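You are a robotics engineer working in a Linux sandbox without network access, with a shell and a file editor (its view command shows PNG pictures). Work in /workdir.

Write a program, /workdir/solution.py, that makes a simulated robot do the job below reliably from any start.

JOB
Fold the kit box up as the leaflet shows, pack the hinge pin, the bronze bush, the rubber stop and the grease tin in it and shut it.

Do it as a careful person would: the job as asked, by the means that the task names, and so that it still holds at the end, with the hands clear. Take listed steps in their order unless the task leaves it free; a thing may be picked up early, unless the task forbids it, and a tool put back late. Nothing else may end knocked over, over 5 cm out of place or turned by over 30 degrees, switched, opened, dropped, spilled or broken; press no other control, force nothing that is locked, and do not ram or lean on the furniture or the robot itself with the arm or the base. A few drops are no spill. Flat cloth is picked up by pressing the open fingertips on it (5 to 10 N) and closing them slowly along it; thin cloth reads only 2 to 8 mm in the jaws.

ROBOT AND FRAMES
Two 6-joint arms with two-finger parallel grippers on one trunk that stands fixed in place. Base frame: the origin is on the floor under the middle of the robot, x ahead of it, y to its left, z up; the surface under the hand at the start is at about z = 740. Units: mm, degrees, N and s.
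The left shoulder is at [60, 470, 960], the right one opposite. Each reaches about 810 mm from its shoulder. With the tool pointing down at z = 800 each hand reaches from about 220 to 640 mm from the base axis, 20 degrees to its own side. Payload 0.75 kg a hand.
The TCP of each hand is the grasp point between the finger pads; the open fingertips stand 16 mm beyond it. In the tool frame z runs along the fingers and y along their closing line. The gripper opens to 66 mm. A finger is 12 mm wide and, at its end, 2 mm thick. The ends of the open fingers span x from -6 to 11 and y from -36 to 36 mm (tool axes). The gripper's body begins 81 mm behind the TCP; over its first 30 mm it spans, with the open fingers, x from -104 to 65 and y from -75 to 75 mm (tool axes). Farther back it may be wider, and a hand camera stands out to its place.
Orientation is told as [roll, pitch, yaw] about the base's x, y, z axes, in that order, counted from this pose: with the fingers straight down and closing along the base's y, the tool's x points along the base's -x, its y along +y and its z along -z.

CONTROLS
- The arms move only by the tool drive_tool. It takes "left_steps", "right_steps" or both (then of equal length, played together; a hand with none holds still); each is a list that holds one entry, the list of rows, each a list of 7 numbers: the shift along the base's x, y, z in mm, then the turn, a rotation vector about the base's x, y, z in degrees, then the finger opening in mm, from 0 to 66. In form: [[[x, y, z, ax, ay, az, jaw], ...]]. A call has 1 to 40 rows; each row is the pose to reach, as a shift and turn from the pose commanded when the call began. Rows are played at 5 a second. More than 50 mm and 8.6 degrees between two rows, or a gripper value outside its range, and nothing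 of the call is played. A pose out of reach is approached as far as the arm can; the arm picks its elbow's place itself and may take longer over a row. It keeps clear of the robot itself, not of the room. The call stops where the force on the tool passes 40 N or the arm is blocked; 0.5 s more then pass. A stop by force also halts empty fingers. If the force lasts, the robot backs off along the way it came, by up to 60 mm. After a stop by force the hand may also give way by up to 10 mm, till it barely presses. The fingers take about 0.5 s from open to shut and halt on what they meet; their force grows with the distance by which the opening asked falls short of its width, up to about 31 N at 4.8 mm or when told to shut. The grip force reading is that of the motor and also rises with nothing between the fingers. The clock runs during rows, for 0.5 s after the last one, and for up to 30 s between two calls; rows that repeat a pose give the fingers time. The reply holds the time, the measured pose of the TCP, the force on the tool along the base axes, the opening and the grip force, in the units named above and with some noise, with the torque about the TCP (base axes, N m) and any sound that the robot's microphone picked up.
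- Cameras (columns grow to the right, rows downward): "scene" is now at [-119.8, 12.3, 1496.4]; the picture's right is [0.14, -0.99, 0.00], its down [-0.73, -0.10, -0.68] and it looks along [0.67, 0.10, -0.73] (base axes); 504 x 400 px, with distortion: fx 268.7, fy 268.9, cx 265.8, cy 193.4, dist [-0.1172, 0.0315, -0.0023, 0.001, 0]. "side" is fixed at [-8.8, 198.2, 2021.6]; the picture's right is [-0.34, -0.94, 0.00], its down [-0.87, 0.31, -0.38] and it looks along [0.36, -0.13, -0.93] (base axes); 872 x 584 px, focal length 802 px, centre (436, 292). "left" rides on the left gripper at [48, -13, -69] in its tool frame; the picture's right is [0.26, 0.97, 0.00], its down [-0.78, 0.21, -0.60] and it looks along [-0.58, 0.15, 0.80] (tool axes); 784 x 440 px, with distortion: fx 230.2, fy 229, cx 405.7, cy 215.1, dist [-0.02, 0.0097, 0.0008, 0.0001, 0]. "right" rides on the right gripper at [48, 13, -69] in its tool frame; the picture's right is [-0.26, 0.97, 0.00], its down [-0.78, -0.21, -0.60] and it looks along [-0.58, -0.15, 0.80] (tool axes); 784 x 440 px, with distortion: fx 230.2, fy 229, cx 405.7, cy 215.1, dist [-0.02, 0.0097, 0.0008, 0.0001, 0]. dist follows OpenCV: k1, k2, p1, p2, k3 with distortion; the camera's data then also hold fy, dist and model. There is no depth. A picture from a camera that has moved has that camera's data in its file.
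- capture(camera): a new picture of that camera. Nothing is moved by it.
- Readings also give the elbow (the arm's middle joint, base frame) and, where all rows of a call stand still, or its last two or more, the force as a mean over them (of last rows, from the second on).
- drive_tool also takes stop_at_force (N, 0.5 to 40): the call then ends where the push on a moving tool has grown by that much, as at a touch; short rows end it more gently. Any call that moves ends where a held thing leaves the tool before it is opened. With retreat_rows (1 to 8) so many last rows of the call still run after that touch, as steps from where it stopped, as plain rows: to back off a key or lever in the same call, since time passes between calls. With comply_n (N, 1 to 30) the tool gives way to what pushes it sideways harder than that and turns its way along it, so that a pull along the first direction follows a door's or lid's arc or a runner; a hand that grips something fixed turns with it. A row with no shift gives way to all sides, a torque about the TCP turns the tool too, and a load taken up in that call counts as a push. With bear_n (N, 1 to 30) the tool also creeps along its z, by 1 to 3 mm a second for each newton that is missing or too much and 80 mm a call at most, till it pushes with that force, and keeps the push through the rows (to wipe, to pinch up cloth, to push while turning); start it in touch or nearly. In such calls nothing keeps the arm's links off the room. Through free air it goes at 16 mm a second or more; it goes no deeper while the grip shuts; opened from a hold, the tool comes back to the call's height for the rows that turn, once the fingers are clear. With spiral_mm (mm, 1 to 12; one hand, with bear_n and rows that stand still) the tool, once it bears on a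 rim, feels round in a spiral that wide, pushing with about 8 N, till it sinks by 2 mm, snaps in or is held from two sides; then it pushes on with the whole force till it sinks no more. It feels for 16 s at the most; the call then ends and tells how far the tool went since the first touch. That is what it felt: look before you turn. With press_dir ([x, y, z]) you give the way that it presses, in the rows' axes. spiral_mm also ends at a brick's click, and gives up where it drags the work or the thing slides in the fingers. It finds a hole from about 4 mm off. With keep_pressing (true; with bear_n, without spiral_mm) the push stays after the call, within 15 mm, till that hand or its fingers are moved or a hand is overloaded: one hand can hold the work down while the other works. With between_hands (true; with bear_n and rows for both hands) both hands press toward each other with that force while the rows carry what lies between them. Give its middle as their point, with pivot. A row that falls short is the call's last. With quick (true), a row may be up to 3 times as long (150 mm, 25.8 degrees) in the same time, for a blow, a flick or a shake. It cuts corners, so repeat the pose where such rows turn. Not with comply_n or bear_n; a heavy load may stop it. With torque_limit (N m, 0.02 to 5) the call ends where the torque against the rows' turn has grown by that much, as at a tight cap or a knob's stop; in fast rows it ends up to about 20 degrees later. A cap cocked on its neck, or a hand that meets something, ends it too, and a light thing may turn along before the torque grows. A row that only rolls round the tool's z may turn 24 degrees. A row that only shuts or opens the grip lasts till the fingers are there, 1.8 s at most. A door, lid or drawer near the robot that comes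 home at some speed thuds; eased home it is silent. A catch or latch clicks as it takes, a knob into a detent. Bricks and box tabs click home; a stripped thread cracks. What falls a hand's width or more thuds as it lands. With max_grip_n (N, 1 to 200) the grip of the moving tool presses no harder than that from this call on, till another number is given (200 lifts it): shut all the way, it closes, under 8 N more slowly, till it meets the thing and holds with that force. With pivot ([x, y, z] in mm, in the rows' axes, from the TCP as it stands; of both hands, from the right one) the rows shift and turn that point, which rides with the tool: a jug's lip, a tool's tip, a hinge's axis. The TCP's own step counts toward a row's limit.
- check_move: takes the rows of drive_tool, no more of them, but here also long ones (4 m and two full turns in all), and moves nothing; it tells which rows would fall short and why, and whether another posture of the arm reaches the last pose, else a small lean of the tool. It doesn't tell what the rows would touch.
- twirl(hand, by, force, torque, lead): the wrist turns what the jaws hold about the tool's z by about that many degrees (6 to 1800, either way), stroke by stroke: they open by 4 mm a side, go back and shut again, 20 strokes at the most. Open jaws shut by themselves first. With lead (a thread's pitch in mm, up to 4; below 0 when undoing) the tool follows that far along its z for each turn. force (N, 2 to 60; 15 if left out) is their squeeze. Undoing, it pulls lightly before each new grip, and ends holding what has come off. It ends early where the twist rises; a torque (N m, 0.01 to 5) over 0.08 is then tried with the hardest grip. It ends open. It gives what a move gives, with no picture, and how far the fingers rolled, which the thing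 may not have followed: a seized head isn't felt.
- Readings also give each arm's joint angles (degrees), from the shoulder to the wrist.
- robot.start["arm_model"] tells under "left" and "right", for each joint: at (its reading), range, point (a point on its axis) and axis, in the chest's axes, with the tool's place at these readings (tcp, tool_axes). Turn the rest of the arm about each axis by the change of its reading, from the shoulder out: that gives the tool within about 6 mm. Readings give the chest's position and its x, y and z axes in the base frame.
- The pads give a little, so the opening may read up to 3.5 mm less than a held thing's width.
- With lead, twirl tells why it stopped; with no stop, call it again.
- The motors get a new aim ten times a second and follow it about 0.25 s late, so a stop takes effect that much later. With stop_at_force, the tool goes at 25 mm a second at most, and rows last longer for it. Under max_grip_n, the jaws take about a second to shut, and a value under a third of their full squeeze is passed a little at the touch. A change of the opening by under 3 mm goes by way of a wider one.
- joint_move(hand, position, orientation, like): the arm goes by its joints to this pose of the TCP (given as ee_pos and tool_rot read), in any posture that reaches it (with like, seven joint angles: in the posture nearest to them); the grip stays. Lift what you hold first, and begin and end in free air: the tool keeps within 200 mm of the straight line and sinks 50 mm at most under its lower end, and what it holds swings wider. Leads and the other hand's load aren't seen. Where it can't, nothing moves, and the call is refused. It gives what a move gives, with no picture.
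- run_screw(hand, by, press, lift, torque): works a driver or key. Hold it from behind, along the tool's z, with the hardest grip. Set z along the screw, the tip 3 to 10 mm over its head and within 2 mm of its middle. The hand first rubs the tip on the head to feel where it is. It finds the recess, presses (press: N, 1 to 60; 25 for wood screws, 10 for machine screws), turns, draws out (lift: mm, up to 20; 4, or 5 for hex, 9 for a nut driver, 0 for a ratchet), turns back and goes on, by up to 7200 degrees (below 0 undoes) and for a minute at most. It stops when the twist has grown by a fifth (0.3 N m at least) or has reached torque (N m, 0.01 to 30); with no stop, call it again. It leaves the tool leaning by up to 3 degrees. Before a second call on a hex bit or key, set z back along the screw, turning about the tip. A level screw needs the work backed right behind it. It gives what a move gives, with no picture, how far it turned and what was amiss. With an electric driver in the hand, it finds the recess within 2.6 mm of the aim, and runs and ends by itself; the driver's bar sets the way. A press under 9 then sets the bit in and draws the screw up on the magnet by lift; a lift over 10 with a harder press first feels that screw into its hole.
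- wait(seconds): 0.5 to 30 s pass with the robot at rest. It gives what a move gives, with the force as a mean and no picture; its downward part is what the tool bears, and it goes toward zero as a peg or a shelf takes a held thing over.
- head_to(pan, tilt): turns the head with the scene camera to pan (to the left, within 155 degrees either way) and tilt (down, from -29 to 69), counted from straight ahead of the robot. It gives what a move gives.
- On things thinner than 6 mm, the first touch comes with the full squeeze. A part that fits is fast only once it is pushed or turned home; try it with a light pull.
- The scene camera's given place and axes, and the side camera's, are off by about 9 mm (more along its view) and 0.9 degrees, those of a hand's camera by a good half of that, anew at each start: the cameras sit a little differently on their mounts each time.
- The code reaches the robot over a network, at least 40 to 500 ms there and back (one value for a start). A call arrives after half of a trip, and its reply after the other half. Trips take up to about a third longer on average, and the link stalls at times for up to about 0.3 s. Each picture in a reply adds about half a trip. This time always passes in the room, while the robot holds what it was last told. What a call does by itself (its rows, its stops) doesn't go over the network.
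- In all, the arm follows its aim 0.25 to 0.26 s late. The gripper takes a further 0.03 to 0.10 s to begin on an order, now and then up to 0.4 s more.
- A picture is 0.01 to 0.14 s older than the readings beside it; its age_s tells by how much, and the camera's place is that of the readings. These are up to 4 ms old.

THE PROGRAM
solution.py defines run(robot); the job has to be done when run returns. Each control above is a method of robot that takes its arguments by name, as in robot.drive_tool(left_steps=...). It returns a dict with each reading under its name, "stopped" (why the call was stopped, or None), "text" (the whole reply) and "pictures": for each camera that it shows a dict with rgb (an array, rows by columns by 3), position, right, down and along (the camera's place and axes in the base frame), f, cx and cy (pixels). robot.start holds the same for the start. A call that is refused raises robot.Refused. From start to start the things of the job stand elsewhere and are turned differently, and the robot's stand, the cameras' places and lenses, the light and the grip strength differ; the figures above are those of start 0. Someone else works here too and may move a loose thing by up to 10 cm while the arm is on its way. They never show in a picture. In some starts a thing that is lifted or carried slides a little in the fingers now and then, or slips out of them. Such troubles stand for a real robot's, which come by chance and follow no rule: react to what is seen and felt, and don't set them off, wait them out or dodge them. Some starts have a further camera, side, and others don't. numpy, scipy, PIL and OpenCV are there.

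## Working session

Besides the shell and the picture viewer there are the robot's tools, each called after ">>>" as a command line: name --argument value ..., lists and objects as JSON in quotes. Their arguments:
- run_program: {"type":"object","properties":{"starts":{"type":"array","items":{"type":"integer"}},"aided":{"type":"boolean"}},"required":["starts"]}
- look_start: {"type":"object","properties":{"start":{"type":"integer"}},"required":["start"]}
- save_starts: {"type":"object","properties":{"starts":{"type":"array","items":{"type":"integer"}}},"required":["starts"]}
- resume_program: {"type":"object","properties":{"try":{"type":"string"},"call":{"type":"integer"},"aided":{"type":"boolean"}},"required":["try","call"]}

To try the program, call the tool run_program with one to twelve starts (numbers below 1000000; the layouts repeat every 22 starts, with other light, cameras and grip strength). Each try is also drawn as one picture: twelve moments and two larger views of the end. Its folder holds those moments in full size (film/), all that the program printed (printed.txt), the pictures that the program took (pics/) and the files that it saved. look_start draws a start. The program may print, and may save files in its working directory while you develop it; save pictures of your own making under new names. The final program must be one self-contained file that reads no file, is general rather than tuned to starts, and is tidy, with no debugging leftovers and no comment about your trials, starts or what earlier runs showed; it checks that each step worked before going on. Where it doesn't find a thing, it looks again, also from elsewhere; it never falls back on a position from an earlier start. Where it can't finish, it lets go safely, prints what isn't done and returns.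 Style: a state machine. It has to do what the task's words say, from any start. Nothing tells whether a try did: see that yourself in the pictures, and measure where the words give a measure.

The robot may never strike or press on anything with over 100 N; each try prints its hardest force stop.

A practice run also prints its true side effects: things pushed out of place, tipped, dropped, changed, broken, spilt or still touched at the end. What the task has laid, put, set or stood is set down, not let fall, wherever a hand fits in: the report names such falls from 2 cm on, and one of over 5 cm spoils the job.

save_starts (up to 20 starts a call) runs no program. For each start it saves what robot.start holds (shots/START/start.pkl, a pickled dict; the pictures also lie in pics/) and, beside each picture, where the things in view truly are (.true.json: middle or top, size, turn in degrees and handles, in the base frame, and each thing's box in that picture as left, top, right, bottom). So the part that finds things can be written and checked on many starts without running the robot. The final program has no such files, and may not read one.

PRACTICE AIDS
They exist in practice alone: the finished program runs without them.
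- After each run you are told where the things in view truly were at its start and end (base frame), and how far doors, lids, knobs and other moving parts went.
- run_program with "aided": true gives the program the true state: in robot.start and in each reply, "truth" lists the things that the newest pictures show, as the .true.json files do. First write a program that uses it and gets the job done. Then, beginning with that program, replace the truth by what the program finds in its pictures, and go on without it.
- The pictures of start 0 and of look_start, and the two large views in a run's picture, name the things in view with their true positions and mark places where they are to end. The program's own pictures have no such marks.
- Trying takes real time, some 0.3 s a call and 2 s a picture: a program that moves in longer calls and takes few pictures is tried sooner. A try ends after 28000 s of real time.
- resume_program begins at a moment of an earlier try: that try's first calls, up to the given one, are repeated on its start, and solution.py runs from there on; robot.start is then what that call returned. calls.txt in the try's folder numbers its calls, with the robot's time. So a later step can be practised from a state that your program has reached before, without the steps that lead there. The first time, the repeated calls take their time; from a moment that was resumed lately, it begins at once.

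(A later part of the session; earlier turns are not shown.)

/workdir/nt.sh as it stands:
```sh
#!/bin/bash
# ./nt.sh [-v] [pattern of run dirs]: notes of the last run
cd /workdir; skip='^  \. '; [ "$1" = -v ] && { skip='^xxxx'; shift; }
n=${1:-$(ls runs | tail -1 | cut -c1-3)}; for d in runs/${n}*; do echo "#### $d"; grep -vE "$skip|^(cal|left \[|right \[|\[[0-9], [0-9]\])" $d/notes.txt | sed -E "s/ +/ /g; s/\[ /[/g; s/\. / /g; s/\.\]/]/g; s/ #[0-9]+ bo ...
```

```bash
cd /workdir && for s in 24 22 30; do echo "## $s"; grep -nE "^(open|shut j|wing j|== .*wi|== bawa|== fl|top|flap|gripped)" runs/061_start$s/notes.txt | sed -E "s/ +/ /g" | cut -c1-200; done; cat exp/w1.py exp/w2.py
```

```text
## 24
34:== bowire0@93 422,56,-1 
44:== fllo0@182 428,53,2 flap=23
68:gripped 22 [201. 24. -0.] j2 m[-0. 5. -2.] #478 box 424,52,-178 flap=49 lid=3
69:top [-18. 213. 0.] j2 m[0. 1. 4.] #480 box 423,50,-178 back=91 flap=-14
70:== bawaup0@470 423,38,1 back=43 flap=3
71:open room 21 q [ 34. 11. 135. 91. 34. -44.] plinth 58 table 120 [-0.3 0.1 1.7] est 0 43 0 #498 box 422,50,-179 back=43
72:shut j2 [-0.7 -0.6 0.7] #499 box 422,50,-179 
73:wing j2 [-0.1 -1.5 -2. ] #501 box 421,49,-179 flap=-4 nw=135
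74:== newitu0@490 422,37,1 nw=79
75:open room 23 q [ 32. 13. 133. 101. 36. -78.] plinth 78 table 120 [-0.8 -0.3 -1.6] est 81 43 -1 #520 box 421,49,-179 nw=80
76:shut j47 [-2.3 -1.3 -3.2] #521 box 421,49,-179 back=45 nw=82
77:wing j9 [-2.4 0.9 -2.4] #523 box 420,48,-179 back=42 nw=172
78:== newiin0@511 420,37,0 back=41 flap=-3 nw=94
79:open room 16 q [ 16. 45. 74. 57. 65. -13.] plinth 170 table 107 [-0.8 0.1 -1.4] est 0 41 -0 #541 box 420,48,-179 
80:shut j2 [-1.8 -0.2 -0.3] #542 box 420,49,-179 
81:wing j2 [ 0.2 -0.8 -0.4] #544 box 419,49,-180 back=39 fw=134
82:== fawitu0@533 419,38,-0 fw=78
83:open room 27 q [17. 43. 80. 62. 67. 8.] plinth 250 table 104 [-0.7 0.4 -1.2] est 80 41 -1 #561 box 418,49,-180 back=42 fw=77
84:shut j47 [-0.8 0.3 -1. ] #562 box 418,49,-180 fw=79
85:wing j39 [-6.6 -1.6 -6.2] #564 box 417,48,179 back=34 fw=116
86:== fawiin0@554 417,36,-2 back=37
87:open room 29 q [16. 41. 84. 65. 66. 1.] plinth 241 table 95 [ 0.5 -0.3 0.5] est 83 38 -0 #584 box 416,48,179 back=38 fw=80
88:shut j47 [ 1.2 -2. -1.8] #585 box 416,48,179 back=40 fw=82
89:wing j39 [-3.5 -1.5 -4.2] #587 box 414,47,177 fw=116 lid=7
90:== fawiin1@574 415,35,-3 flap=2 fw=82
## 22
38:== bowire0@88 417,-57,-2 
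48:== fllo0@170 423,-52,-6 flap=23
72:gripped 22 [202. 25. 0.] j2 m[ 0. 4. -3.] #460 box 417,-49,-5 flap=49 lid=3
73:top [-19. 211. 2.] j2 m[2. 1. 6.] #462 box 416,-47,-5 back=91 flap=-14
74:== bawaup0@452 423,-46,-5 back=43 flap=3
75:open room 25 q [ 31. 13. 130. 82. 38. -41.] plinth 79 table 120 [ 0.1 -0.9 1.6] est 0 42 1 #479 box 416,-47,-5 back=43
76:shut j2 [-0.2 0.6 1.8] #480 box 415,-47,-5 
77:wing j2 [1.4 1.6 0.1] #482 box 415,-48,-5 flap=-5 nw=135
79:== newitu0@472 422,-46,-5 lid=-3 flap=9 nw=77
81:open room 28 q [ 29. 16. 128. 93. 42. -81.] plinth 100 table 118 [-0.8 -0.1 0.9] est 74 43 -2 #500 box 415,-48,-5 nw=76
82:shut j49 [-2.3 0.6 -0.1] #501 box 415,-48,-5 flap=3 nw=79
83:wing j9 [-1.9 0.3 -1.2] #503 box 414,-48,-4 lid=0 nw=172
84:== newiin0@492 422,-47,-4 back=40 flap=2 nw=94
85:open room 17 q [ 17. 53. 60. 54. 71. -10.] plinth 187 table 104 [ 0.7 0.1 -0.8] est 0 40 -0 #521 box 414,-48,-4 back=40
86:shut j2 [ 0.3 0.6 -0.6] #522 box 414,-48,-4 
87:wing j2 [-0.9 1. -1.4] #524 box 413,-48,-4 fw=134 lid=3
88:== fawitu0@513 421,-47,-4 lid=1 fw=79
89:open room 20 q [18. 50. 66. 59. 73. 13.] plinth 273 table 102 [-0.8 0.2 -1.6] est 79 40 0 #541 box 413,-48,-4 fw=78
90:shut j46 [-0.5 -1.1 0.1] #542 box 413,-49,-4 
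91:wing j39 [-4.5 1.6 -6.3] #544 box 411,-47,-3 back=34 fw=118
92:== fawiin0@534 418,-46,-3 back=37
93:open room 23 q [17. 47. 73. 62. 71. 8.] plinth 263 table 94 [-0.8 0.7 0.1] est 80 38 0 #562 box 411,-47,-3 back=38 fw=79
94:shut j46 [-0.3 0.9 0.6] #563 box 411,-47,-3 fw=81
95:wing j39 [-4.6 2.1 -5.1] #565 box 409,-46,-1 back=32 fw=118
96:== fawiin1@554 416,-45,-1 
## 30
36:== bowire0@88 418,-58,-1 
46:== fllo0@173 423,-54,-5 flap=21
71:gripped 22 [203. 23. -0.] j2 m[-0. 3. -1.] #471 box 421,-40,-5 flap=49 lid=2
72:top [-20. 210. 2.] j2 m[2. 2. 7.] #473 box 420,-38,-4 back=91 flap=-14
73:== bawaup0@463 420,-38,-4 back=43 flap=3
74:open room 24 q [ 31. 12. 133. 84. 37. -42.] plinth 70 table 120 [0.4 0.1 1.8] est 0 42 1 #491 box 419,-39,-4 back=43
75:shut j2 [-0.1 1. 0.7] #492 box 419,-39,-4 
76:wing j2 [ 2.3 2.5 -1.5] #494 box 419,-38,-4 flap=-5 nw=134
78:== newitu0@483 419,-38,-4 nw=80
79:open room 26 q [ 30. 14. 130. 94. 40. -77.] plinth 91 table 119 [ 0.1 -0.5 1.4] est 79 42 -0 #511 box 419,-39,-4 flap=-3 nw=80
80:shut j47 [-1.2 0.9 1.3] #512 box 419,-39,-4 flap=3 nw=82
81:wing j8 [-1.1 0.5 0.6] #514 box 419,-39,-4 lid=1 nw=172
82:== newiin0@504 419,-39,-4 back=38 nw=94
83:open room 17 q [ 16. 51. 65. 57. 70. -14.] plinth 181 table 99 [-0. -0.9 -0.1] est 0 39 -0 #531 box 418,-39,-4 back=39
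84:shut j2 [-0.8 -0.5 0. ] #532 box 418,-39,-4 
85:wing j2 [-1. -1.2 -0.7] #534 box 417,-39,-4 fw=134 lid=2
86:== fawitu0@524 418,-39,-3 fw=79
87:open room 23 q [17. 47. 72. 61. 72. 10.] plinth 265 table 97 [ 0.1 -0.5 0.7] est 78 38 1 #551 box 417,-39,-4 fw=78
88:shut j47 [ 0.4 -0.4 1. ] #552 box 417,-39,-4 
89:wing j39 [-4.4 0.4 -3.7] #554 box 416,-38,-2 back=32 fw=118
90:== fawiin0@544 416,-38,-2 
91:open room 24 q [16. 46. 77. 64. 71. 4.] plinth 257 table 88 [-0.2 -0.3 0.7] est 80 36 1 #572 box 415,-38,-2 back=36 fw=79
92:shut j47 [ 0.3 -0.5 1.1] #573 box 415,-38,-2 fw=81
93:wing j8 [ 1.4 -0. -0.2] #575 box 415,-38,-2 fw=172
94:== fawiin1@564 416,-38,-2 back=35 fw=92
95:gripped 22 [171. 131. -2.] j2 m[-2. 1. -0.] #593 box 415,-38,-2 flap=18
96:flap [126. 137. -2.] j2 m[-2. -1. 1.] #594 box 415,-38,-2 back=38 flap=106
97:== flin0@585 415,-38,-1 back=40 lid=4 flap=52
import sys; sys.path.insert(0,'/workdir')
from lib import *
def wing_pose(card, wing, point, angle, skew, jaw, along=35):
    panel, (axes, shift) = PANELS[wing], card.frames()["lid"]
    edgeward = panel.way * cos(angle) + UP * sin(angle)
    tip = panel.crease + panel.way * point[0] + UP * point[1] + V * along
    return Pose(axes @ tip + shift, tool_axes(axes @ (-V * cos(skew) - edgeward * sin(skew)), axes @ edgeward), jaw)
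def fake(name):
    a=Arm.__new__(Arm); a.name=name; a.side=1 if name=='left' else -1; a.shoulder=vec(60,470*a.side,960); return a
def mk(x,y,yaw,hand,back=42,**k):
    c=Card(x,y*hand,yaw*hand,hand).folded({**FRONT_LOCKED,'near back ear':95,'far back ear':95,'back':back,'flap':5}); return c
if __name__=='__main__':
  arm=fake('left')
  for wing in('near wing','far wing'):
    for place in ((412,-54,-1.5),(432,-54,-7),(392,-30,4),(432,-78,4),(392,-78,-7)):
        print(wing,place)
        for skew in (0,12,25,35):
            out=[]
            for a in (-25,0,45,90,135,150):
                c=mk(*place,1).folded({wing:max(a,0)})
                p=wing_pose(c,wing,27*ray(a),a,skew,3); f,b=hand_points(p); g=gaps_to_card(f,c); gb=gaps_to_card(b,c)
                out.append(f"{arm.room(p):4.0f}" + (f" lid{g['lid']:3.0f} fl{g['flap']:3.0f} b{min(gb.values()):3.0f}" if a>130 and place[0]==412 else ""))
            print('  skew',skew,' |'.join(out), arm.solve(wing_pose(c,wing,27*ray(0),0,skew,3)).round(), arm.solve(wing_pose(c,wing,27*ray(135),135,skew,3)).round())
UNTIL = None; MOST = 2
UNTIL="hipipa"; Spy.traced=("x",)
```

```bash
cd /workdir && cat src/20_card.py src/22_parts.py src/25_room.py
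```

```text
# ---------------------------------------------------------------- the card

HALF = 1.5


def mirrored(half):
    return half + [(-u, v) for u, v in half[::-1]]


def panel_table():
    """Name: (parent, a point of the crease, way from the crease into the panel, outline).

    Flat-card coordinates: u away from the robot, v toward the lid, from the floor's middle."""
    table = {
        "floor": (None, (0, 0), (0, 1), mirrored([(91.5, -76.5), (91.5, 76.5)])),
        "front": ("floor", (0, -76.5), (0, -1), mirrored([(93, -125.5), (93, -76.5)])),
        "rim": ("front", (0, -125.5), (0, -1), mirrored([(89, -132.5), (89, -125.5)])),
        "inner": ("rim", (0, -132.5), (0, -1), mirrored([(86.5, -178), (89, -132.5)])),
        "back": ("floor", (0, 76.5), (0, 1), mirrored([(91.5, 76.5), (91.5, 125.5)])),
        "lid": ("back", (0, 125.5), (0, 1), mirrored([(88, 125.5), (88, 268.5)])),
        "flap": ("lid", (0, 268.5), (0, 1), mirrored([(83, 268.5), (71, 308.5)])),
    }
    for name, s in (("near", -1), ("far", 1)):
        for part, parent, crease, way, outline in (
                ("side", "floor", (91.5, 0), (1, 0), [(91.5, -73), (141, -73), (141, 73), (91.5, 73)]),
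                ("front ear", name + " side", (117, -73), (0, -1),
                 [(95, -133), (129.5, -133), (139.5, -114), (139.5, -73), (95, -73)]),
                ("back ear", name + " side", (117, 73), (0, 1),
                 [(95, 73), (139.5, 73), (139.5, 110), (129.5, 129), (95, 129)]),
                ("wing", "lid", (87, 197), (1, 0),
                 [(87, 131.3), (100, 135.3), (110, 144.5), (119, 158.5), (128.3, 176), (128.3, 246.3), (87, 261.3)])):
            table[f"{name} {part}"] = (parent, (s * crease[0], crease[1]), (s * way[0], way[1]),
                                       [(s * u, v) for u, v in outline][::s])
    return table


class Panel:
    """One stiff piece of the card, with points along its cut edges."""

    def __init__(self, name, parent, crease, way, outline):
        self.name, self.parent = name, parent
        self.crease, self.way = vec(*crease, 0), vec(*way, 0)
        self.axis = np.cross(self.way, UP)
        self.corners = np.array([(u, v, 0.0) for u, v in outline])
        self.sides = np.roll(self.corners, -1, 0) - self.corners
        self.normals = np.cross(unit(self.sides), UP)
        self.depth, self.width = np.ptp(self.corners @ self.way), np.ptp(self.corners @ self.axis)
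        grid = block(*zip(self.corners.min(0), self.corners.max(0)), spacing=12)[::2]
        self.grid = np.vstack([self.corners, grid[self.covers(grid, 0.1)]])

    def covers(self, points, margin=0.0):
        return (points @ self.normals.T - (self.corners * self.normals).sum(1)).max(-1) < margin

    def border(self, spacing):
        points, normals = [], []
        for corner, side, normal in zip(self.corners, self.sides, self.normals):
            length = np.linalg.norm(side)
            for along in np.arange(3, length - 2, spacing):
                points.append(corner + side * along / length)
                normals.append(normal)
        points, normals = np.array(points), np.array(normals)
        if self.name == "inner":
            points[(normals[:, 1] < -0.9) & (np.abs(np.abs(points[:, 0]) - 50.5) < 17), 1] -= 3
        return points, normals


PANELS = {name: Panel(name, *row) for name, row in panel_table().items()}
CREASES = [name for name in PANELS if name != "floor"]


def card_edges(spacing=4):
    """Points on all panel borders: their panel, place, outward normal and whether they lie on a crease."""
    owner, points, normals, creased = [], [], [], []
    for index, panel in enumerate(PANELS.values()):
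        at, out = panel.border(spacing)
        shared = np.zeros(len(at), bool)
        for child in PANELS.values():
            if child.parent == panel.name:
                shared |= child.covers(at + 0.5 * out)
        at, out = at[~shared], out[~shared]
        owner += [index] * len(at)
        points.append(at)
        normals.append(out)
        creased.append((out @ panel.way < -0.99) & (panel.parent is not None))
    return np.array(owner), np.vstack(points), np.vstack(normals), np.concatenate(creased)


EDGE_OWNER, EDGE_POINTS, EDGE_NORMALS, EDGE_CREASED = card_edges()


class Card:
    """Where the card lies and how far each crease is folded.

    `hand` is -1 with the lid to the right; `fixed` names the creases that the tabs hold."""

    def __init__(self, x, y, yaw, hand):
        self.state = np.r_[x, y, yaw, np.zeros(len(CREASES))]
        self.hand, self.fixed = hand, ()

    def __getitem__(self, crease):
        return self.state[3 + CREASES.index(crease)]

    def __setitem__(self, crease, angle):
        self.state[3 + CREASES.index(crease)] = angle

    def slope(self, panel):
        """The sum of the folds from the floor to a panel."""
        return 0 if panel == "floor" else self[panel] + self.slope(PANELS[panel].parent)

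    def is_free(self, crease):
        """Whether a crease can move: it has been folded and is not held."""
        return self[crease] != 0 and crease not in self.fixed

    def folded(self, angles=()):
        """A copy with some creases at other angles."""
        other = copy(self)
        other.state = self.state.copy()
        for crease in set(angles) - set(self.fixed):
            other[crease] = angles[crease]
        return other

    def moved(self, place):
        other = self.folded()
        other.state[:3] = place
        return other

    def stiffened(self):
        other = self.folded()
        other.fixed = tuple(CREASES)
        return other

    @property
    def axes(self):
        return turn(UP * self.state[2]) * vec(1, self.hand, 1)

    def at(self, u, v, height):
        """Base-frame place of a point given from the floor's middle and above the table."""
        return vec(*self.state[:2], TABLE) + self.axes @ vec(u, v, height)

    def local(self, point):
        return (point - self.at(0, 0, 0)) @ self.axes

    def frames(self):
        """For each panel the (matrix, shift) that takes its flat coordinates to the base frame."""
        frames = {"floor": (self.axes, self.at(0, 0, HALF))}
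        for name, angle in zip(CREASES, self.state[3:]):
            panel = PANELS[name]
            matrix, shift = frames[panel.parent]
            fold = turn(panel.axis * angle)
            frames[name] = (matrix @ fold, shift + matrix @ (panel.crease - fold @ panel.crease))
        return frames

    def point(self, name, u, v, lift=0.0):
        matrix, shift = self.frames()[name]
        return matrix @ vec(u, v, lift) + shift

    def edges(self):
        """Edge points, their outward normals and their panels' face normals in the base frame."""
        matrices, shifts = (np.array(x)[EDGE_OWNER] for x in zip(*self.frames().values()))
        return (np.einsum("nij,nj->ni", matrices, EDGE_POINTS) + shifts,
                np.einsum("nij,nj->ni", matrices, EDGE_NORMALS), matrices[:, :, 2])

    def surface(self):
        return np.vstack([PANELS[name].grid @ matrix.T + shift for name, (matrix, shift) in self.frames().items()])

    def walls(self):
        """The corners of each panel that stands up."""
        return [PANELS[name].corners @ matrix.T + shift for name, (matrix, shift) in self.frames().items() if self.slope(name) > 30]

    def hits(self, eye, points, margin=0.0):
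        """Per panel and point: how far beyond the point the sight line meets that panel (inf if not)."""
        rays = points - eye
        distance = np.linalg.norm(rays, axis=1)
        beyond = []
        for name, (matrix, shift) in self.frames().items():
            origin, way = (eye - shift) @ matrix, rays @ matrix
            reach = -origin[2] / (way[:, 2] + 1e-9)
            met = PANELS[name].covers(origin + reach[:, None] * way, margin) & (reach > 0)
            beyond.append(np.where(met, (reach - 1) * distance, np.inf))
        return np.array(beyond)

    def motions(self, points, owner):
        """How the points move per unit of each state variable."""
        moves = np.zeros((len(self.state), len(points), 3))
        moves[0, :, 0] = moves[1, :, 1] = 1
        moves[2] = np.cross(UP, points - self.at(0, 0, 0)) * RAD
        frames = self.frames()
        for index, name in enumerate(PANELS):
            mine = owner == index
            while name != "floor":
                panel, (matrix, shift) = PANELS[name], frames[name]
                moves[3 + CREASES.index(name), mine] = self.hand * RAD * np.cross(
                    matrix @ panel.axis, points[mine] - matrix @ panel.crease - shift)
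                name = panel.parent
        return moves


# ---------------------------------------------------------------- the parts

PART_MIDDLE = 10.0
LEAST_HOLD = 12.0


def ring(radius, height):
    return np.array([(radius * cos(angle), radius * sin(angle), height) for angle in range(0, 360, 20)])


class Part:
    """A thing to pack.

    `tone` is a measure of colour that is higher on the `patches` of the part than around them; they look
    the same after a turn by `period`. `spot` is its place in the box: ahead of and to the left of the floor's middle."""

    def __init__(self, name, length, width, patches, period, tone, spot):
        self.name, self.length, self.width, self.spot = name, length, width, spot
        self.patches, self.period, self.tone = patches, period, tone
        self.middle, self.heading, self.packed, self.mistaken = None, 0.0, False, []

    def lose(self):
        """The part is not where it seemed to be."""
        self.mistaken.append(self.middle)
        self.middle = None

    def points(self):
        box = block((-self.length / 2, self.length / 2), (-self.width / 2, self.width / 2), (-8, 12), spacing=8)
        if self.length == self.width:
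            box = box[np.hypot(box[:, 0], box[:, 1]) < self.width / 2 + 2]
        return box @ turn(UP * self.heading).T + self.middle

    def holds(self):
        """The headings across which the fingers can take it, each with the width they meet."""
        if self.length == self.width:
            return [(heading, self.width) for heading in range(0, 360, 20)]
        return [(self.heading + by, width) for by, width in zip((0, 90, 180, 270), (self.width, self.length) * 2) if width < 56]


def warmth(red, blue):
    return 3 * np.maximum(red - 1.4 * blue, 0)


def kit_parts():
    """The tones take red and blue as multiples of the table's."""
    return [Part("hinge pin", 84, 18, [block((-38, 40), (-4.5, 4.5), (4, 4)), block((35, 43), (-14, 14), (8, 8))], 360,
                 lambda red, blue: 1.5 * np.log(np.maximum(blue - warmth(red, blue), 0.77)), (-24, -29)),
            Part("bronze bush", 34, 34, [np.vstack([ring(17, -8), ring(12.5, 10)])], 1,
                 lambda red, blue: 1.5 * np.clip((red - blue) / (red + blue + 0.15), 0.1, 1), (50, -30)),
            Part("rubber stop", 52, 34, [block((-25, 25), (-16, 16), (-10, 10))], 180,
                 lambda red, blue: -1.3 * np.log(np.clip(red + warmth(red, blue), 0.3, 1)), (-30, 23)),
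            Part("grease tin", 46, 46, [ring(20.5, 10)], 1,
                 lambda red, blue: np.log(np.maximum(blue - warmth(red, blue), 0.95)), (40, 23))]


# ---------------------------------------------------------------- clearances

PLINTH_FRONT, PLINTH_TOP = 180, 881
PLINTH = block((0, PLINTH_FRONT - 35), (-530, 530), (PLINTH_TOP, PLINTH_TOP), spacing=50)
FINGER_SECTIONS = ((16, (-1, 9.3), (0, 1.5)), (-22, (-14, 17), (3, 16)), (-45, (-21, 22), (5, 27)), (-78, (-33, 28), (5, 31)))


def finger_points():
    depth, widths, thickness = (np.array(column)[::-1] for column in zip(*FINGER_SECTIONS))
    return np.array([(x, np.interp(z, depth, y), z) for z in np.arange(16, -79, -4.0) for y in thickness.T
                     for x in np.linspace(*(np.interp(z, depth, w) for w in widths.T), 3)])


FINGER = finger_points()
HAND_BODY = np.vstack([block((-38, 22), (-75, 75), (-110, -81)), block((-104, -45), (-22, 22), (-138, -100)),
                       block((-22, 22), (-30, 30), (-218, -110)), block((38, 64), (-24, 24), (-90, -64))])


def hand_points(pose):
    """Points on the fingers and on the gripper's body, in the base frame."""
    finger = FINGER + vec(0, pose.jaw / 2, 0)
    return [points @ pose.axes.T + pose.tcp for points in (np.vstack([finger, finger * vec(1, -1, 1)]), HAND_BODY)]


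def arm_pieces(arm):
    """Point clouds of the two fingers, the gripper's body, the forearm and the upper arm."""
    fingers, palm = hand_points(arm.pose)
    joints, girth = arm.chain(arm.joints)[0], block(*[(-30, 30)] * 3, spacing=99)
    return [*np.split(fingers, 2), palm] + [np.vstack([girth + joints[a], girth + joints[b]]) for a, b in ((2, 4), (1, 2))]


def gap_to_plinth(pose):
    points = np.vstack(hand_points(pose))
    return np.maximum(points[:, 0] - PLINTH_FRONT, points[:, 2] - PLINTH_TOP).min()


def gaps_to_card(points, card):
    """The least distance of the points from each panel's surface."""
    gaps = {}
    for name, (matrix, shift) in card.frames().items():
        panel, local = PANELS[name], (points - shift) @ matrix
        outside = (local @ panel.normals.T - (panel.corners * panel.normals).sum(1)).max(1)
        gaps[name] = np.hypot(np.maximum(outside, 0), local[:, 2]).min() - HALF
    return gaps


def swung(arm, end, obstacles, load=0):
    """A track on which the wrist turns the way its joints allow, lifted over the obstacles.

    `load` is the radius of what the fingers hold."""
    start = arm.goal
    first, last = arm.solve(start), arm.solve(end)
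    count = max(steps_between(start, end, 30, 6.5), int(np.ceil(np.abs(last - first).max() / 9)))
    track, lifts = [], []
    for part in np.arange(count + 1) / count:
        pose = arm.pose_at(first + part * (last - first), end.jaw)
        off = start.tip + part * (end.tip - start.tip) - pose.tip
        pose = pose.shifted(vec(min(0, off[0]), 0, max(0, off[2])))
        points = np.vstack([*hand_points(pose), pose.tip + block((-load, load), (-load, load), (-min(load, 8), 0))])
        over = cdist(points[:, :2], obstacles[:, :2]) < 22
        margin = np.where(points[:, 2:] > pose.tip[2] + 30, 22, 14)
        track.append(pose)
        lifts.append(np.max((obstacles[:, 2] + margin - points[:, 2:]) * over, initial=0))
    lifted = [arm.eased(pose.shifted(UP * max(lifts[max(0, i - 1):i + 2]))) for i, pose in enumerate(track)]
    return straight(start, lifted + [end], 40)
```

```bash
cd /workdir && ./nt.sh -v 061_start28 | sed -n '/== flin0/,$p' | cut -c1-190
```

```text
== flin0@584 404,53,0 back=41 lid=3 flap=54
grasp right [261 0 0] [0.5 0 0 ] 18 17.3
  tips 2.3 [-2 0 3.6]
== hipipa0@605 404,53,-1 
grasp right [240 20 0] [259.5 20 0 ] 34 24.5
  tips 5.6 [-3.6 0.4 5.4]
  !634: stopped in row 9 (right hand): the held thing left the tool
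TROUBLE stopped in row 9 (right hand): the held thing left the tool; the commanded pose is now the
== brbupa0@626 404,53,-1 
== pafo1@642 404,53,-1 
grasp right [260 20 0] [259.4 20 0 ] 34 22.8
  tips 5.1 [-2.7 0.3 5.5]
!659: heard: thud
  !659: stopped in row 6 (right hand): the held thing left the tool
TROUBLE stopped in row 6 (right hand): the held thing left the tool; the commanded pose is now the
== brbupa1@651 403,53,-1 
PART 77 bronze bush 0.41 None [519.0, -166.0, 750.0]
PART 84 bronze bush 0.83 [522.8 -155.7 750 ] [519.0, -166.0, 750.0]
PART 85 bronze bush 0.27 [522.8 -155.7 750 ] [519.0, -166.0, 750.0]
== pafo2@667 404,53,-1 
grasp right [280 30 0] [199.4 30 0 ] 34 24.5
  tips 7.8 [-5.5 -2.1 5.7]
!707: stopped in row 1 (right hand): the force on the tool passed its limit at 53 N (the readings are from after the stop)
TROUBLE stopped in row 1 (right hand): the force on the tool passed its limit at 53 N (the reading
SEE 87 [-3.1 -17.8 0.1] [(66, 0), (113, 0)] front:45/90 flap:122/54 near wing:114/97 far wing:114/97
== brbupa2@692 387,58,3 front=45 lid=0 flap=122 ns=96 nbe=26 nw=114 fs=88 fbe=-14 fw=114
SEE 88 [0.8 -30.6 0 ] [(26, 0), (27, 0)] front:49/90 flap:116/54 far back ear:-9/96
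SEE 89 [0.4 -6.1 0.1] [(131, 0), (144, 0)] front:57/90 flap:124/54 near wing:106/97 far wing:117/97
== bowire2@724 413,72,2 front=57 back=38 lid=-9 ns=92 nbe=107 nw=106 fs=92 fbe=107 fw=117
grasp right [300 30 0] [241.9 30 0 ] 34 32.0
  tips 4.8 [-12.9 -4.9 5.6]
  !756: stopped in row 1 (right hand): the held thing left the tool
TROUBLE stopped in row 1 (right hand): the held thing left the tool; the commanded pose is now the
SEE 91 [-1.6 2.9 0 ] [(179, 0), (251, 1)] flap:23/54 near wing:110/97 far wing:116/97
== brbupa3@747 407,94,3 front=89 back=29 flap=23 nbe=100 nw=110 fbe=98
PART 92 bronze bush 0.40 None [522.0, -160.0, 750.0]
SEE 100 [-1.1 2.3 0.1] [(246, 1)] flap:21/54 near wing:122/97 far wing:116/97
== pafo3@765 407,95,3 lid=-4 nw=122
SEE 101 [0.8 0.2 0.3] [(99, 1)] near wing:122/97
SEE 102 [-1.2 0.1 0.1] [(279, 1)] flap:42/54 far wing:105/97
== bowire3@790 413,57,1 back=22 lid=-1 flap=42 nw=101 fw=105
TROUBLE the bronze bush is not where it was
== brbupa4@804 413,57,1 flap=57 nw=96 fw=98
grasp right [120 -30 0] [81.5 -30 0 ] 34 6.1
  tips 7.1 [7.4 2.6 7.3]
TROUBLE the fingers missed the bronze bush
SEE 106 [0.7 0 0.3] [(262, 1)] lid:-7/0
== brbupa5@814 379,44,14 back=8 lid=-7 flap=53 fw=89
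PART 107 bronze bush 0.41 None [542.0, -243.0, 750.0]
== pafo4@827 379,44,14 back=4 lid=-2 fw=85
== bowire4@852 409,55,2 
grasp right [200 20 0] [221.8 20 0 ] 34 32.0
  tips 2.9 [0.2 -1.1 4.5]
== brbupa6@866 410,52,2 fbe=77
grasp left [73.9 0 0 ] [261.5 0 0 ] 34 33.3
  tips 2.3 [0.7 0.8 6.5]
== rustpa0@887 410,52,2 
grasp left [260 20 0] [241.5 20 0 ] 46 44.5
  tips 5.1 [0.2 0.6 0.8]
  !919: stopped in row 14 (left hand): the held thing left the tool
TROUBLE stopped in row 14 (left hand): the held thing left the tool; the commanded pose is now the
== grtipa0@909 410,52,1 
== pafo5@927 410,51,1 
!944: stopped in row 1 (left hand): the force on the tool passed its limit at 53 N (the readings are from after the stop)
TROUBLE stopped in row 1 (left hand): the force on the tool passed its limit at 53 N (the readings
== grtipa1@936 410,51,2 
!961: stopped in row 2 (left hand): the force on the tool passed its limit at 45 N (the readings are from after the stop)
TROUBLE stopped in row 2 (left hand): the force on the tool passed its limit at 45 N (the readings
== grtipa2@952 411,50,2 
grasp left [180 20 0] [241.9 20 0 ] 46 44.2
  tips 5.7 [-4 5.3 7 ]
== grtipa3@969 411,52,2 
SEE 135 [0.8 0.3 0.2] [(203, 1)] lid:5/-1
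gripped 22 [200 38 -1] j2 m[-1 5 -4]  406,56,-178 fbe=78 flap=49 lid=-1 nw=97
top [-17 214 -2] j2 m[-2 -1 3]  404,55,-178 back=90 fbe=90 fs=89 flap=-14 lid=8
== bawaup1@991 410,51,1 back=43 lid=3 flap=9 fbe=89
SEE 138 [0.8 -2.2 0.2] [(31, 1), (6, 0)] front:100/90 far back ear:89/98
lowered [-51 75 -1] j62 m[-1 2 -3]  405,54,-179 fbe=98 flap=6 lid=66
bent [-18 78 1] j0 m[1 -1 2]  405,54,-179 fbe=96 flap=-11
tucked [-11 53 1] j0 m[1 -1 2]  406,55,-179 flap=-14 lid=74
pressed [-15 51 -9] j0 m[-9 10 1]  411,49,-180 back=87 fbe=89 flap=-79 lid=92 nbe=90
SEE 139 [-1.4 0.8 0.1] [(141, 1), (144, 1), (158, 1), (197, 1)] flap:2/-35
== lish0@1012 410,36,2 back=51 lid=53 flap=2 nbe=95 fw=90
SEE 140 [0.7 -6.2 0.5] [(112, 1)] flap:13/-35
SEE 141 [1 -1.9 0.2] [(41, 1), (42, 1)] back:99/90 lid:58/65 flap:13/-35
lowered [-51 76 2] j61 m[0 2 -4]  406,39,-178 back=90 flap=-35 lid=65
bent [-18 79 1] j0 m[1 -1 0]  406,40,-178 
tucked [-8 54 3] j0 m[3 1 1]  406,42,-178 lid=76
pressed [-11 51 -11] j0 m[-11 14 1]  410,38,-179 back=87 flap=-79 lid=92
SEE 142 [0.4 0.3 0.3] [(146, 1), (147, 1), (155, 1), (208, 1)] flap:2/-35
== lish1@1058 412,32,2 lid=56 fw=92
STOP at lish2
END t=2655 real=3294  407,36,-178 back=50 ffe=90 fw=88 flap=-35 front=90 inner=99 lid=54 nfe=90 nw=95 rim=80
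```

```bash
cd /workdir && for s in 30 37; do ./nt.sh -v 061_start$s | sed -n '/== flin0/,$p' | cut -c1-170; done; ls runs/061_start28 runs/061_start28/film
```

```text
== flin0@585 415,-38,-1 back=40 lid=4 flap=52
grasp right [204 0 13] [178.6 0 13 ] 18 17.2
  tips 6.9 [1.4 2.2 11.5]
== hipipa0@604 415,-38,-1 
grasp right [340 -10 0] [318.6 -10 0 ] 34 32.1
  tips 3.1 [-2.4 -1.6 4.7]
  !631: stopped in row 9 (right hand): the held thing left the tool
TROUBLE stopped in row 9 (right hand): the held thing left the tool; the commanded pose is now the
== brbupa0@623 415,-38,-1 
== pafo1@639 415,-38,-1 
grasp right [60 -10 0] [318.6 -10 0 ] 34 32.0
  tips 2.4 [-3.4 -1.2 5 ]
== brbupa1@648 415,-38,-2 
grasp left [106.5 0 0 ] [318.4 0 0 ] 34 33.0
  tips 2.4 [1.3 -1.5 4.9]
== rustpa0@668 415,-38,-2 
grasp left [120 20 0] [98.4 20 0 ] 46 44.0
  tips 2.9 [0.4 0.4 5.3]
== grtipa0@687 415,-38,-2 
lowered [-50 75 -2] j60 m[-1 1 -3]  416,-37,-2 back=91 fbe=98 flap=53 lid=64
bent [-17 79 -1] j0 m[-1 0 0]  416,-37,-2 fbe=95 flap=111 lid=67
tucked [-10 56 -1] j0 m[-1 0 0]  415,-37,-2 back=88 fbe=92 flap=98 lid=79 nbe=93
pressed [-25 51 2] j0 m[2 0 2]  412,-45,-2 flap=86 lid=93 nbe=91
SEE 89 [-1.1 2.6 0.1] [(199, 1), (136, 0), (63, 0), (111, 0)] 
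shut? [(248, 1), (142, 1), (116, 0)]
== lish0@707 412,-43,-1 back=86 lid=96 flap=87 nbe=90 nw=90 fs=94 fbe=90
END DONE t=1430 real=1839  412,-45,-2 back=88 ffe=90 flap=86 front=90 inner=99 lid=94 nfe=90 ns=91 nw=95 rim=80
== flin0@577 406,-46,3 back=41 lid=3 flap=52
grasp right [187.9 0 13 ] [183 0 13] 18 17.2
  tips 6.9 [-5.7 0.6 8.9]
== hipipa0@601 406,-46,3 
grasp right [40 -10 0] [323 -10 0] 34 32.0
  tips 2.2 [-3.4 0.9 5 ]
== brbupa0@623 405,-46,3 
grasp left [162 0 0] [323 0 0] 34 32.8
  tips 2.4 [0.3 0.5 7.3]
== rustpa0@648 405,-45,3 
grasp left [160 20 0] [103 20 0] 46 44.2
  tips 4.8 [-3.5 1.9 6.7]
== grtipa0@668 405,-45,3 
lowered [-50 75 -3] j61 m[-2 2 -3]  402,-43,4 back=91 flap=53 lid=64
bent [-15 79 -1] j0 m[-1 2 1]  402,-43,4 flap=107 lid=69
tucked [-9 54 -1] j0 m[-1 1 2]  402,-42,4 back=87 fbe=90 flap=93 lid=81 nbe=91
pressed [-23 48 2] j0 m[2 2 4]  400,-48,4 flap=85 lid=94
SEE 77 [-1.7 2.8 0.2] [(244, 1), (136, 1), (87, 0), (94, 0)] near wing:90/96
shut? [(218, 1), (128, 0), (91, 0)]
== lish0@688 404,-47,4 back=89 lid=93 flap=87 nbe=90 nw=90 fbe=90 fw=90
END DONE t=1500 real=1951  400,-48,4 back=88 ffe=90 flap=85 front=90 inner=99 lid=94 nfe=90 ns=91 nw=96 rim=80
runs/061_start28:
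calls.pkl
calls.txt
film
film.png
log.pkl
marks.pkl
notes.txt
pics
printed.txt
solution.py

runs/061_start28/film:
00_0s.png
01_532s.png
02_1019s.png
03_1427s.png
04_1713s.png
05_1898s.png
06_2044s.png
07_2210s.png
08_2299s.png
09_2413s.png
10_2536s.png
11_2656s.png
```

```bash
cd /workdir && cat exp/dry.py; cat exp/t28.py; sed -n '700,712p' runs/061_start28/calls.txt; ls runs/061_start28/pics | awk -F_ '$1>=0' | tail -150 | tr '\n' ' '
```

```text
"""Kinematic dry run: reach and clearances per state. usage: dry.py START [-v]"""
import sys; sys.path.insert(0,'.'); sys.path.insert(0,'exp')
import lib, time
from lib import *
from lay import truth,tcard
lib.note=lambda *a:None
W={}
def play(s,tracks,**o):
    for i in range(max(map(len,tracks.values()))):
        for a,t in tracks.items():
            a.goal=p=t[min(i,len(t)-1)]; q=a.solve(p); jump=np.abs(q-a.joints).max(); a.aim=a.joints=q; a.opening=max(p.jaw,20)
            body=hand_points(p)[1]; g=gaps_to_card(body,j.card); ends=[x.goal for x in s.arms]
            for k,v in (('room',a.room(p)),('jump',40-jump),('plinth',gap_to_plinth(p)),('table',body[:,2].min()-TABLE),('card',min(g.values())),('hands',gap_between(*ends)-10 if np.linalg.norm(ends[0].tip-ends[1].tip)<350 else 99)):
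                if v<W.get(k,(1e9,))[0]: W[k]=(round(v),a.name[0],((p.tip-j.card.at(0,0,0))@j.card.axes).round().astype(int).tolist())
Body.play=play; Body.go=lambda s,a,p:play(s,{a:[p]}); Body.wait=lambda s,t:None; Job.look=lambda s,*a:None; Job.look_at_part=Job.say=lambda *a:None; Spy.trace=lambda *a:None
after={'far side loosened':{'far side':18},'near side loosened':{'near side':18},'inner loosened':{'inner':9},'far wing loosened':{'far wing':25},'near wing loosened':{'near wing':30},'flap loosened':{'flap':22},'near side up':{'near side':83},'far side up':{'far side':83},
 **{f'{a} {b} ear in':{f'{a} {b} ear':90} for a in('near','far') for b in('front','back')},'front wall locked':{'front':90,'rim':90,'inner':90,'near side':90,'far side':90},'near wing in':{'near wing':95},'far wing in':{'far wing':95},'back wall up and flap in':{'back':44,'flap':52}}
V_='-v' in sys.argv
for n in [int(a) for a in sys.argv[1:] if a.isdigit()]:
    class R:
        start=pickle.load(open(f'shots/{n}/start.pkl','rb')); Refused=Exception
    j=Job(Spy(R())); T=truth(n); j.card=tcard(T); j.lid_arm,j.front_arm=j.body.arms[::j.card.hand]; j.frame_error=(0,0,0); lib.SPY.true=T; true_parts(j,j.parts)
    for a in j.body.arms: a.goal=watching(a); a.joints=a.solve(a.goal)
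    for s in work_states(j):
        k=0
        while not s.reached() and k<(5 if 'room' in s.goal else 1):
            k+=1; W.clear(); t=time.time()
            try:
                if V_ or 'room' in s.goal or 'packed' in s.goal: s.act()
                else: j.bring_to_place()
                j.card.state[:]=j.card.folded(after.get(s.goal,{})).state
                if W: j.watch()
            except Trouble as e: print(n,s.goal,e)
            bad=[f"{k} {v[0]} {v[1]}{v[2]}" for k,v in W.items() if v[0]<(3 if k=='room' else 10)]
            if bad or 'room' in s.goal: print(n,s.goal,*bad)
from un import *
P=pics('057_start53'); j=surveyed(P); G=groups(P)
j.card=j.card.moved((410,-53,-1)).folded({**LID_SHUT,**BACK_RAISED[1],'near wing':97,'far wing':97}); j.card.fixed=tuple(HELD_BY_TABS); Spy.compare=lambda s,j,x:print([(round(a.evidence),a.sure) for a in x],end=' ')
for g in G:
    if g[0]['n'] in (828,832,842,846,856,864,868,878,882):
        vs=uviews(j,g); it=iter(vs); j.view=lambda a=None:next(it)
        if g[0]['n']==842: j.card.state[:3]=j.workplace+j.card.axes@vec(-45,-90,0)
        j.look([0]*(len(g)-1)); del j.view; a=j.body.right; print(g[0]['n'],j.card.state[:3],round(j.card['back']),round(j.card['front']),j.card.local(a.pose.tip))
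700 1660.3 s drive_tool
701 1661.5 s drive_tool
702 1663.5 s drive_tool
703 1665.1 s drive_tool
704 1670.8 s drive_tool
705 1672.0 s drive_tool
706 1673.2 s drive_tool
707 1674.4 s drive_tool
708 1680.1 s drive_tool
709 1681.3 s drive_tool
710 1682.5 s drive_tool
711 1683.8 s drive_tool
712 1685.5 s drive_tool
784_scene.json 784_scene.png 785_left.json 785_left.png 786_right.json 786_right.png 789_right.json 789_right.png 802_scene.json 802_scene.png 803_left.json 803_left.png 804_right.json 804_right.png 805_scene.json 805_scene.png 807_scene.json 807_scene.png 808_left.json 808_left.png 810_left.json 810_left.png 812_left.json 812_left.png 814_left.json 814_left.png 816_right.json 816_right.png 818_right.json 818_right.png 820_right.json 820_right.png 822_right.json 822_right.png 827_scene.json 827_scene.png 828_left.json 828_left.png 829_right.json 829_right.png 831_scene.json 831_scene.png 832_left.json 832_left.png 841_scene.json 841_scene.png 842_left.json 842_left.png 843_right.json 843_right.png 845_right.json 845_right.png 851_scene.json 851_scene.png 852_left.json 852_left.png 853_right.json 853_right.png 855_right.json 855_right.png 864_scene.json 864_scene.png 865_left.json 865_left.png 866_right.json 866_right.png 867_scene.json 867_scene.png 869_scene.json 869_scene.png 870_left.json 870_left.png 872_left.json 872_left.png 874_left.json 874_left.png 876_left.json 876_left.png 878_right.json 878_right.png 880_right.json 880_right.png 882_right.json 882_right.png 884_right.json 884_right.png 889_scene.json 889_scene.png 890_left.json 890_left.png 891_right.json 891_right.png 893_scene.json 893_scene.png 894_left.json 894_left.png 903_scene.json 903_scene.png 904_left.json 904_left.png 905_right.json 905_right.png 908_right.json 908_right.png 920_right.json 920_right.png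 924_scene.json 924_scene.png 925_left.json 925_left.png 926_right.json 926_right.png 929_left.json 929_left.png 942_left.json 942_left.png 946_scene.json 946_scene.png 947_left.json 947_left.png 948_right.json 948_right.png 950_left.json 950_left.png 964_scene.json 964_scene.png 965_left.json 965_left.png 966_right.json 966_right.png 967_scene.json 967_scene.png 969_scene.json 969_scene.png 973_scene.json 973_scene.png 974_left.json 974_left.png 975_right.json 975_right.png 977_left.json 977_left.png 989_scene.json 989_scene.png 990_left.json 990_left.png 991_right.json 991_right.png 993_left.json 993_left.png 
```

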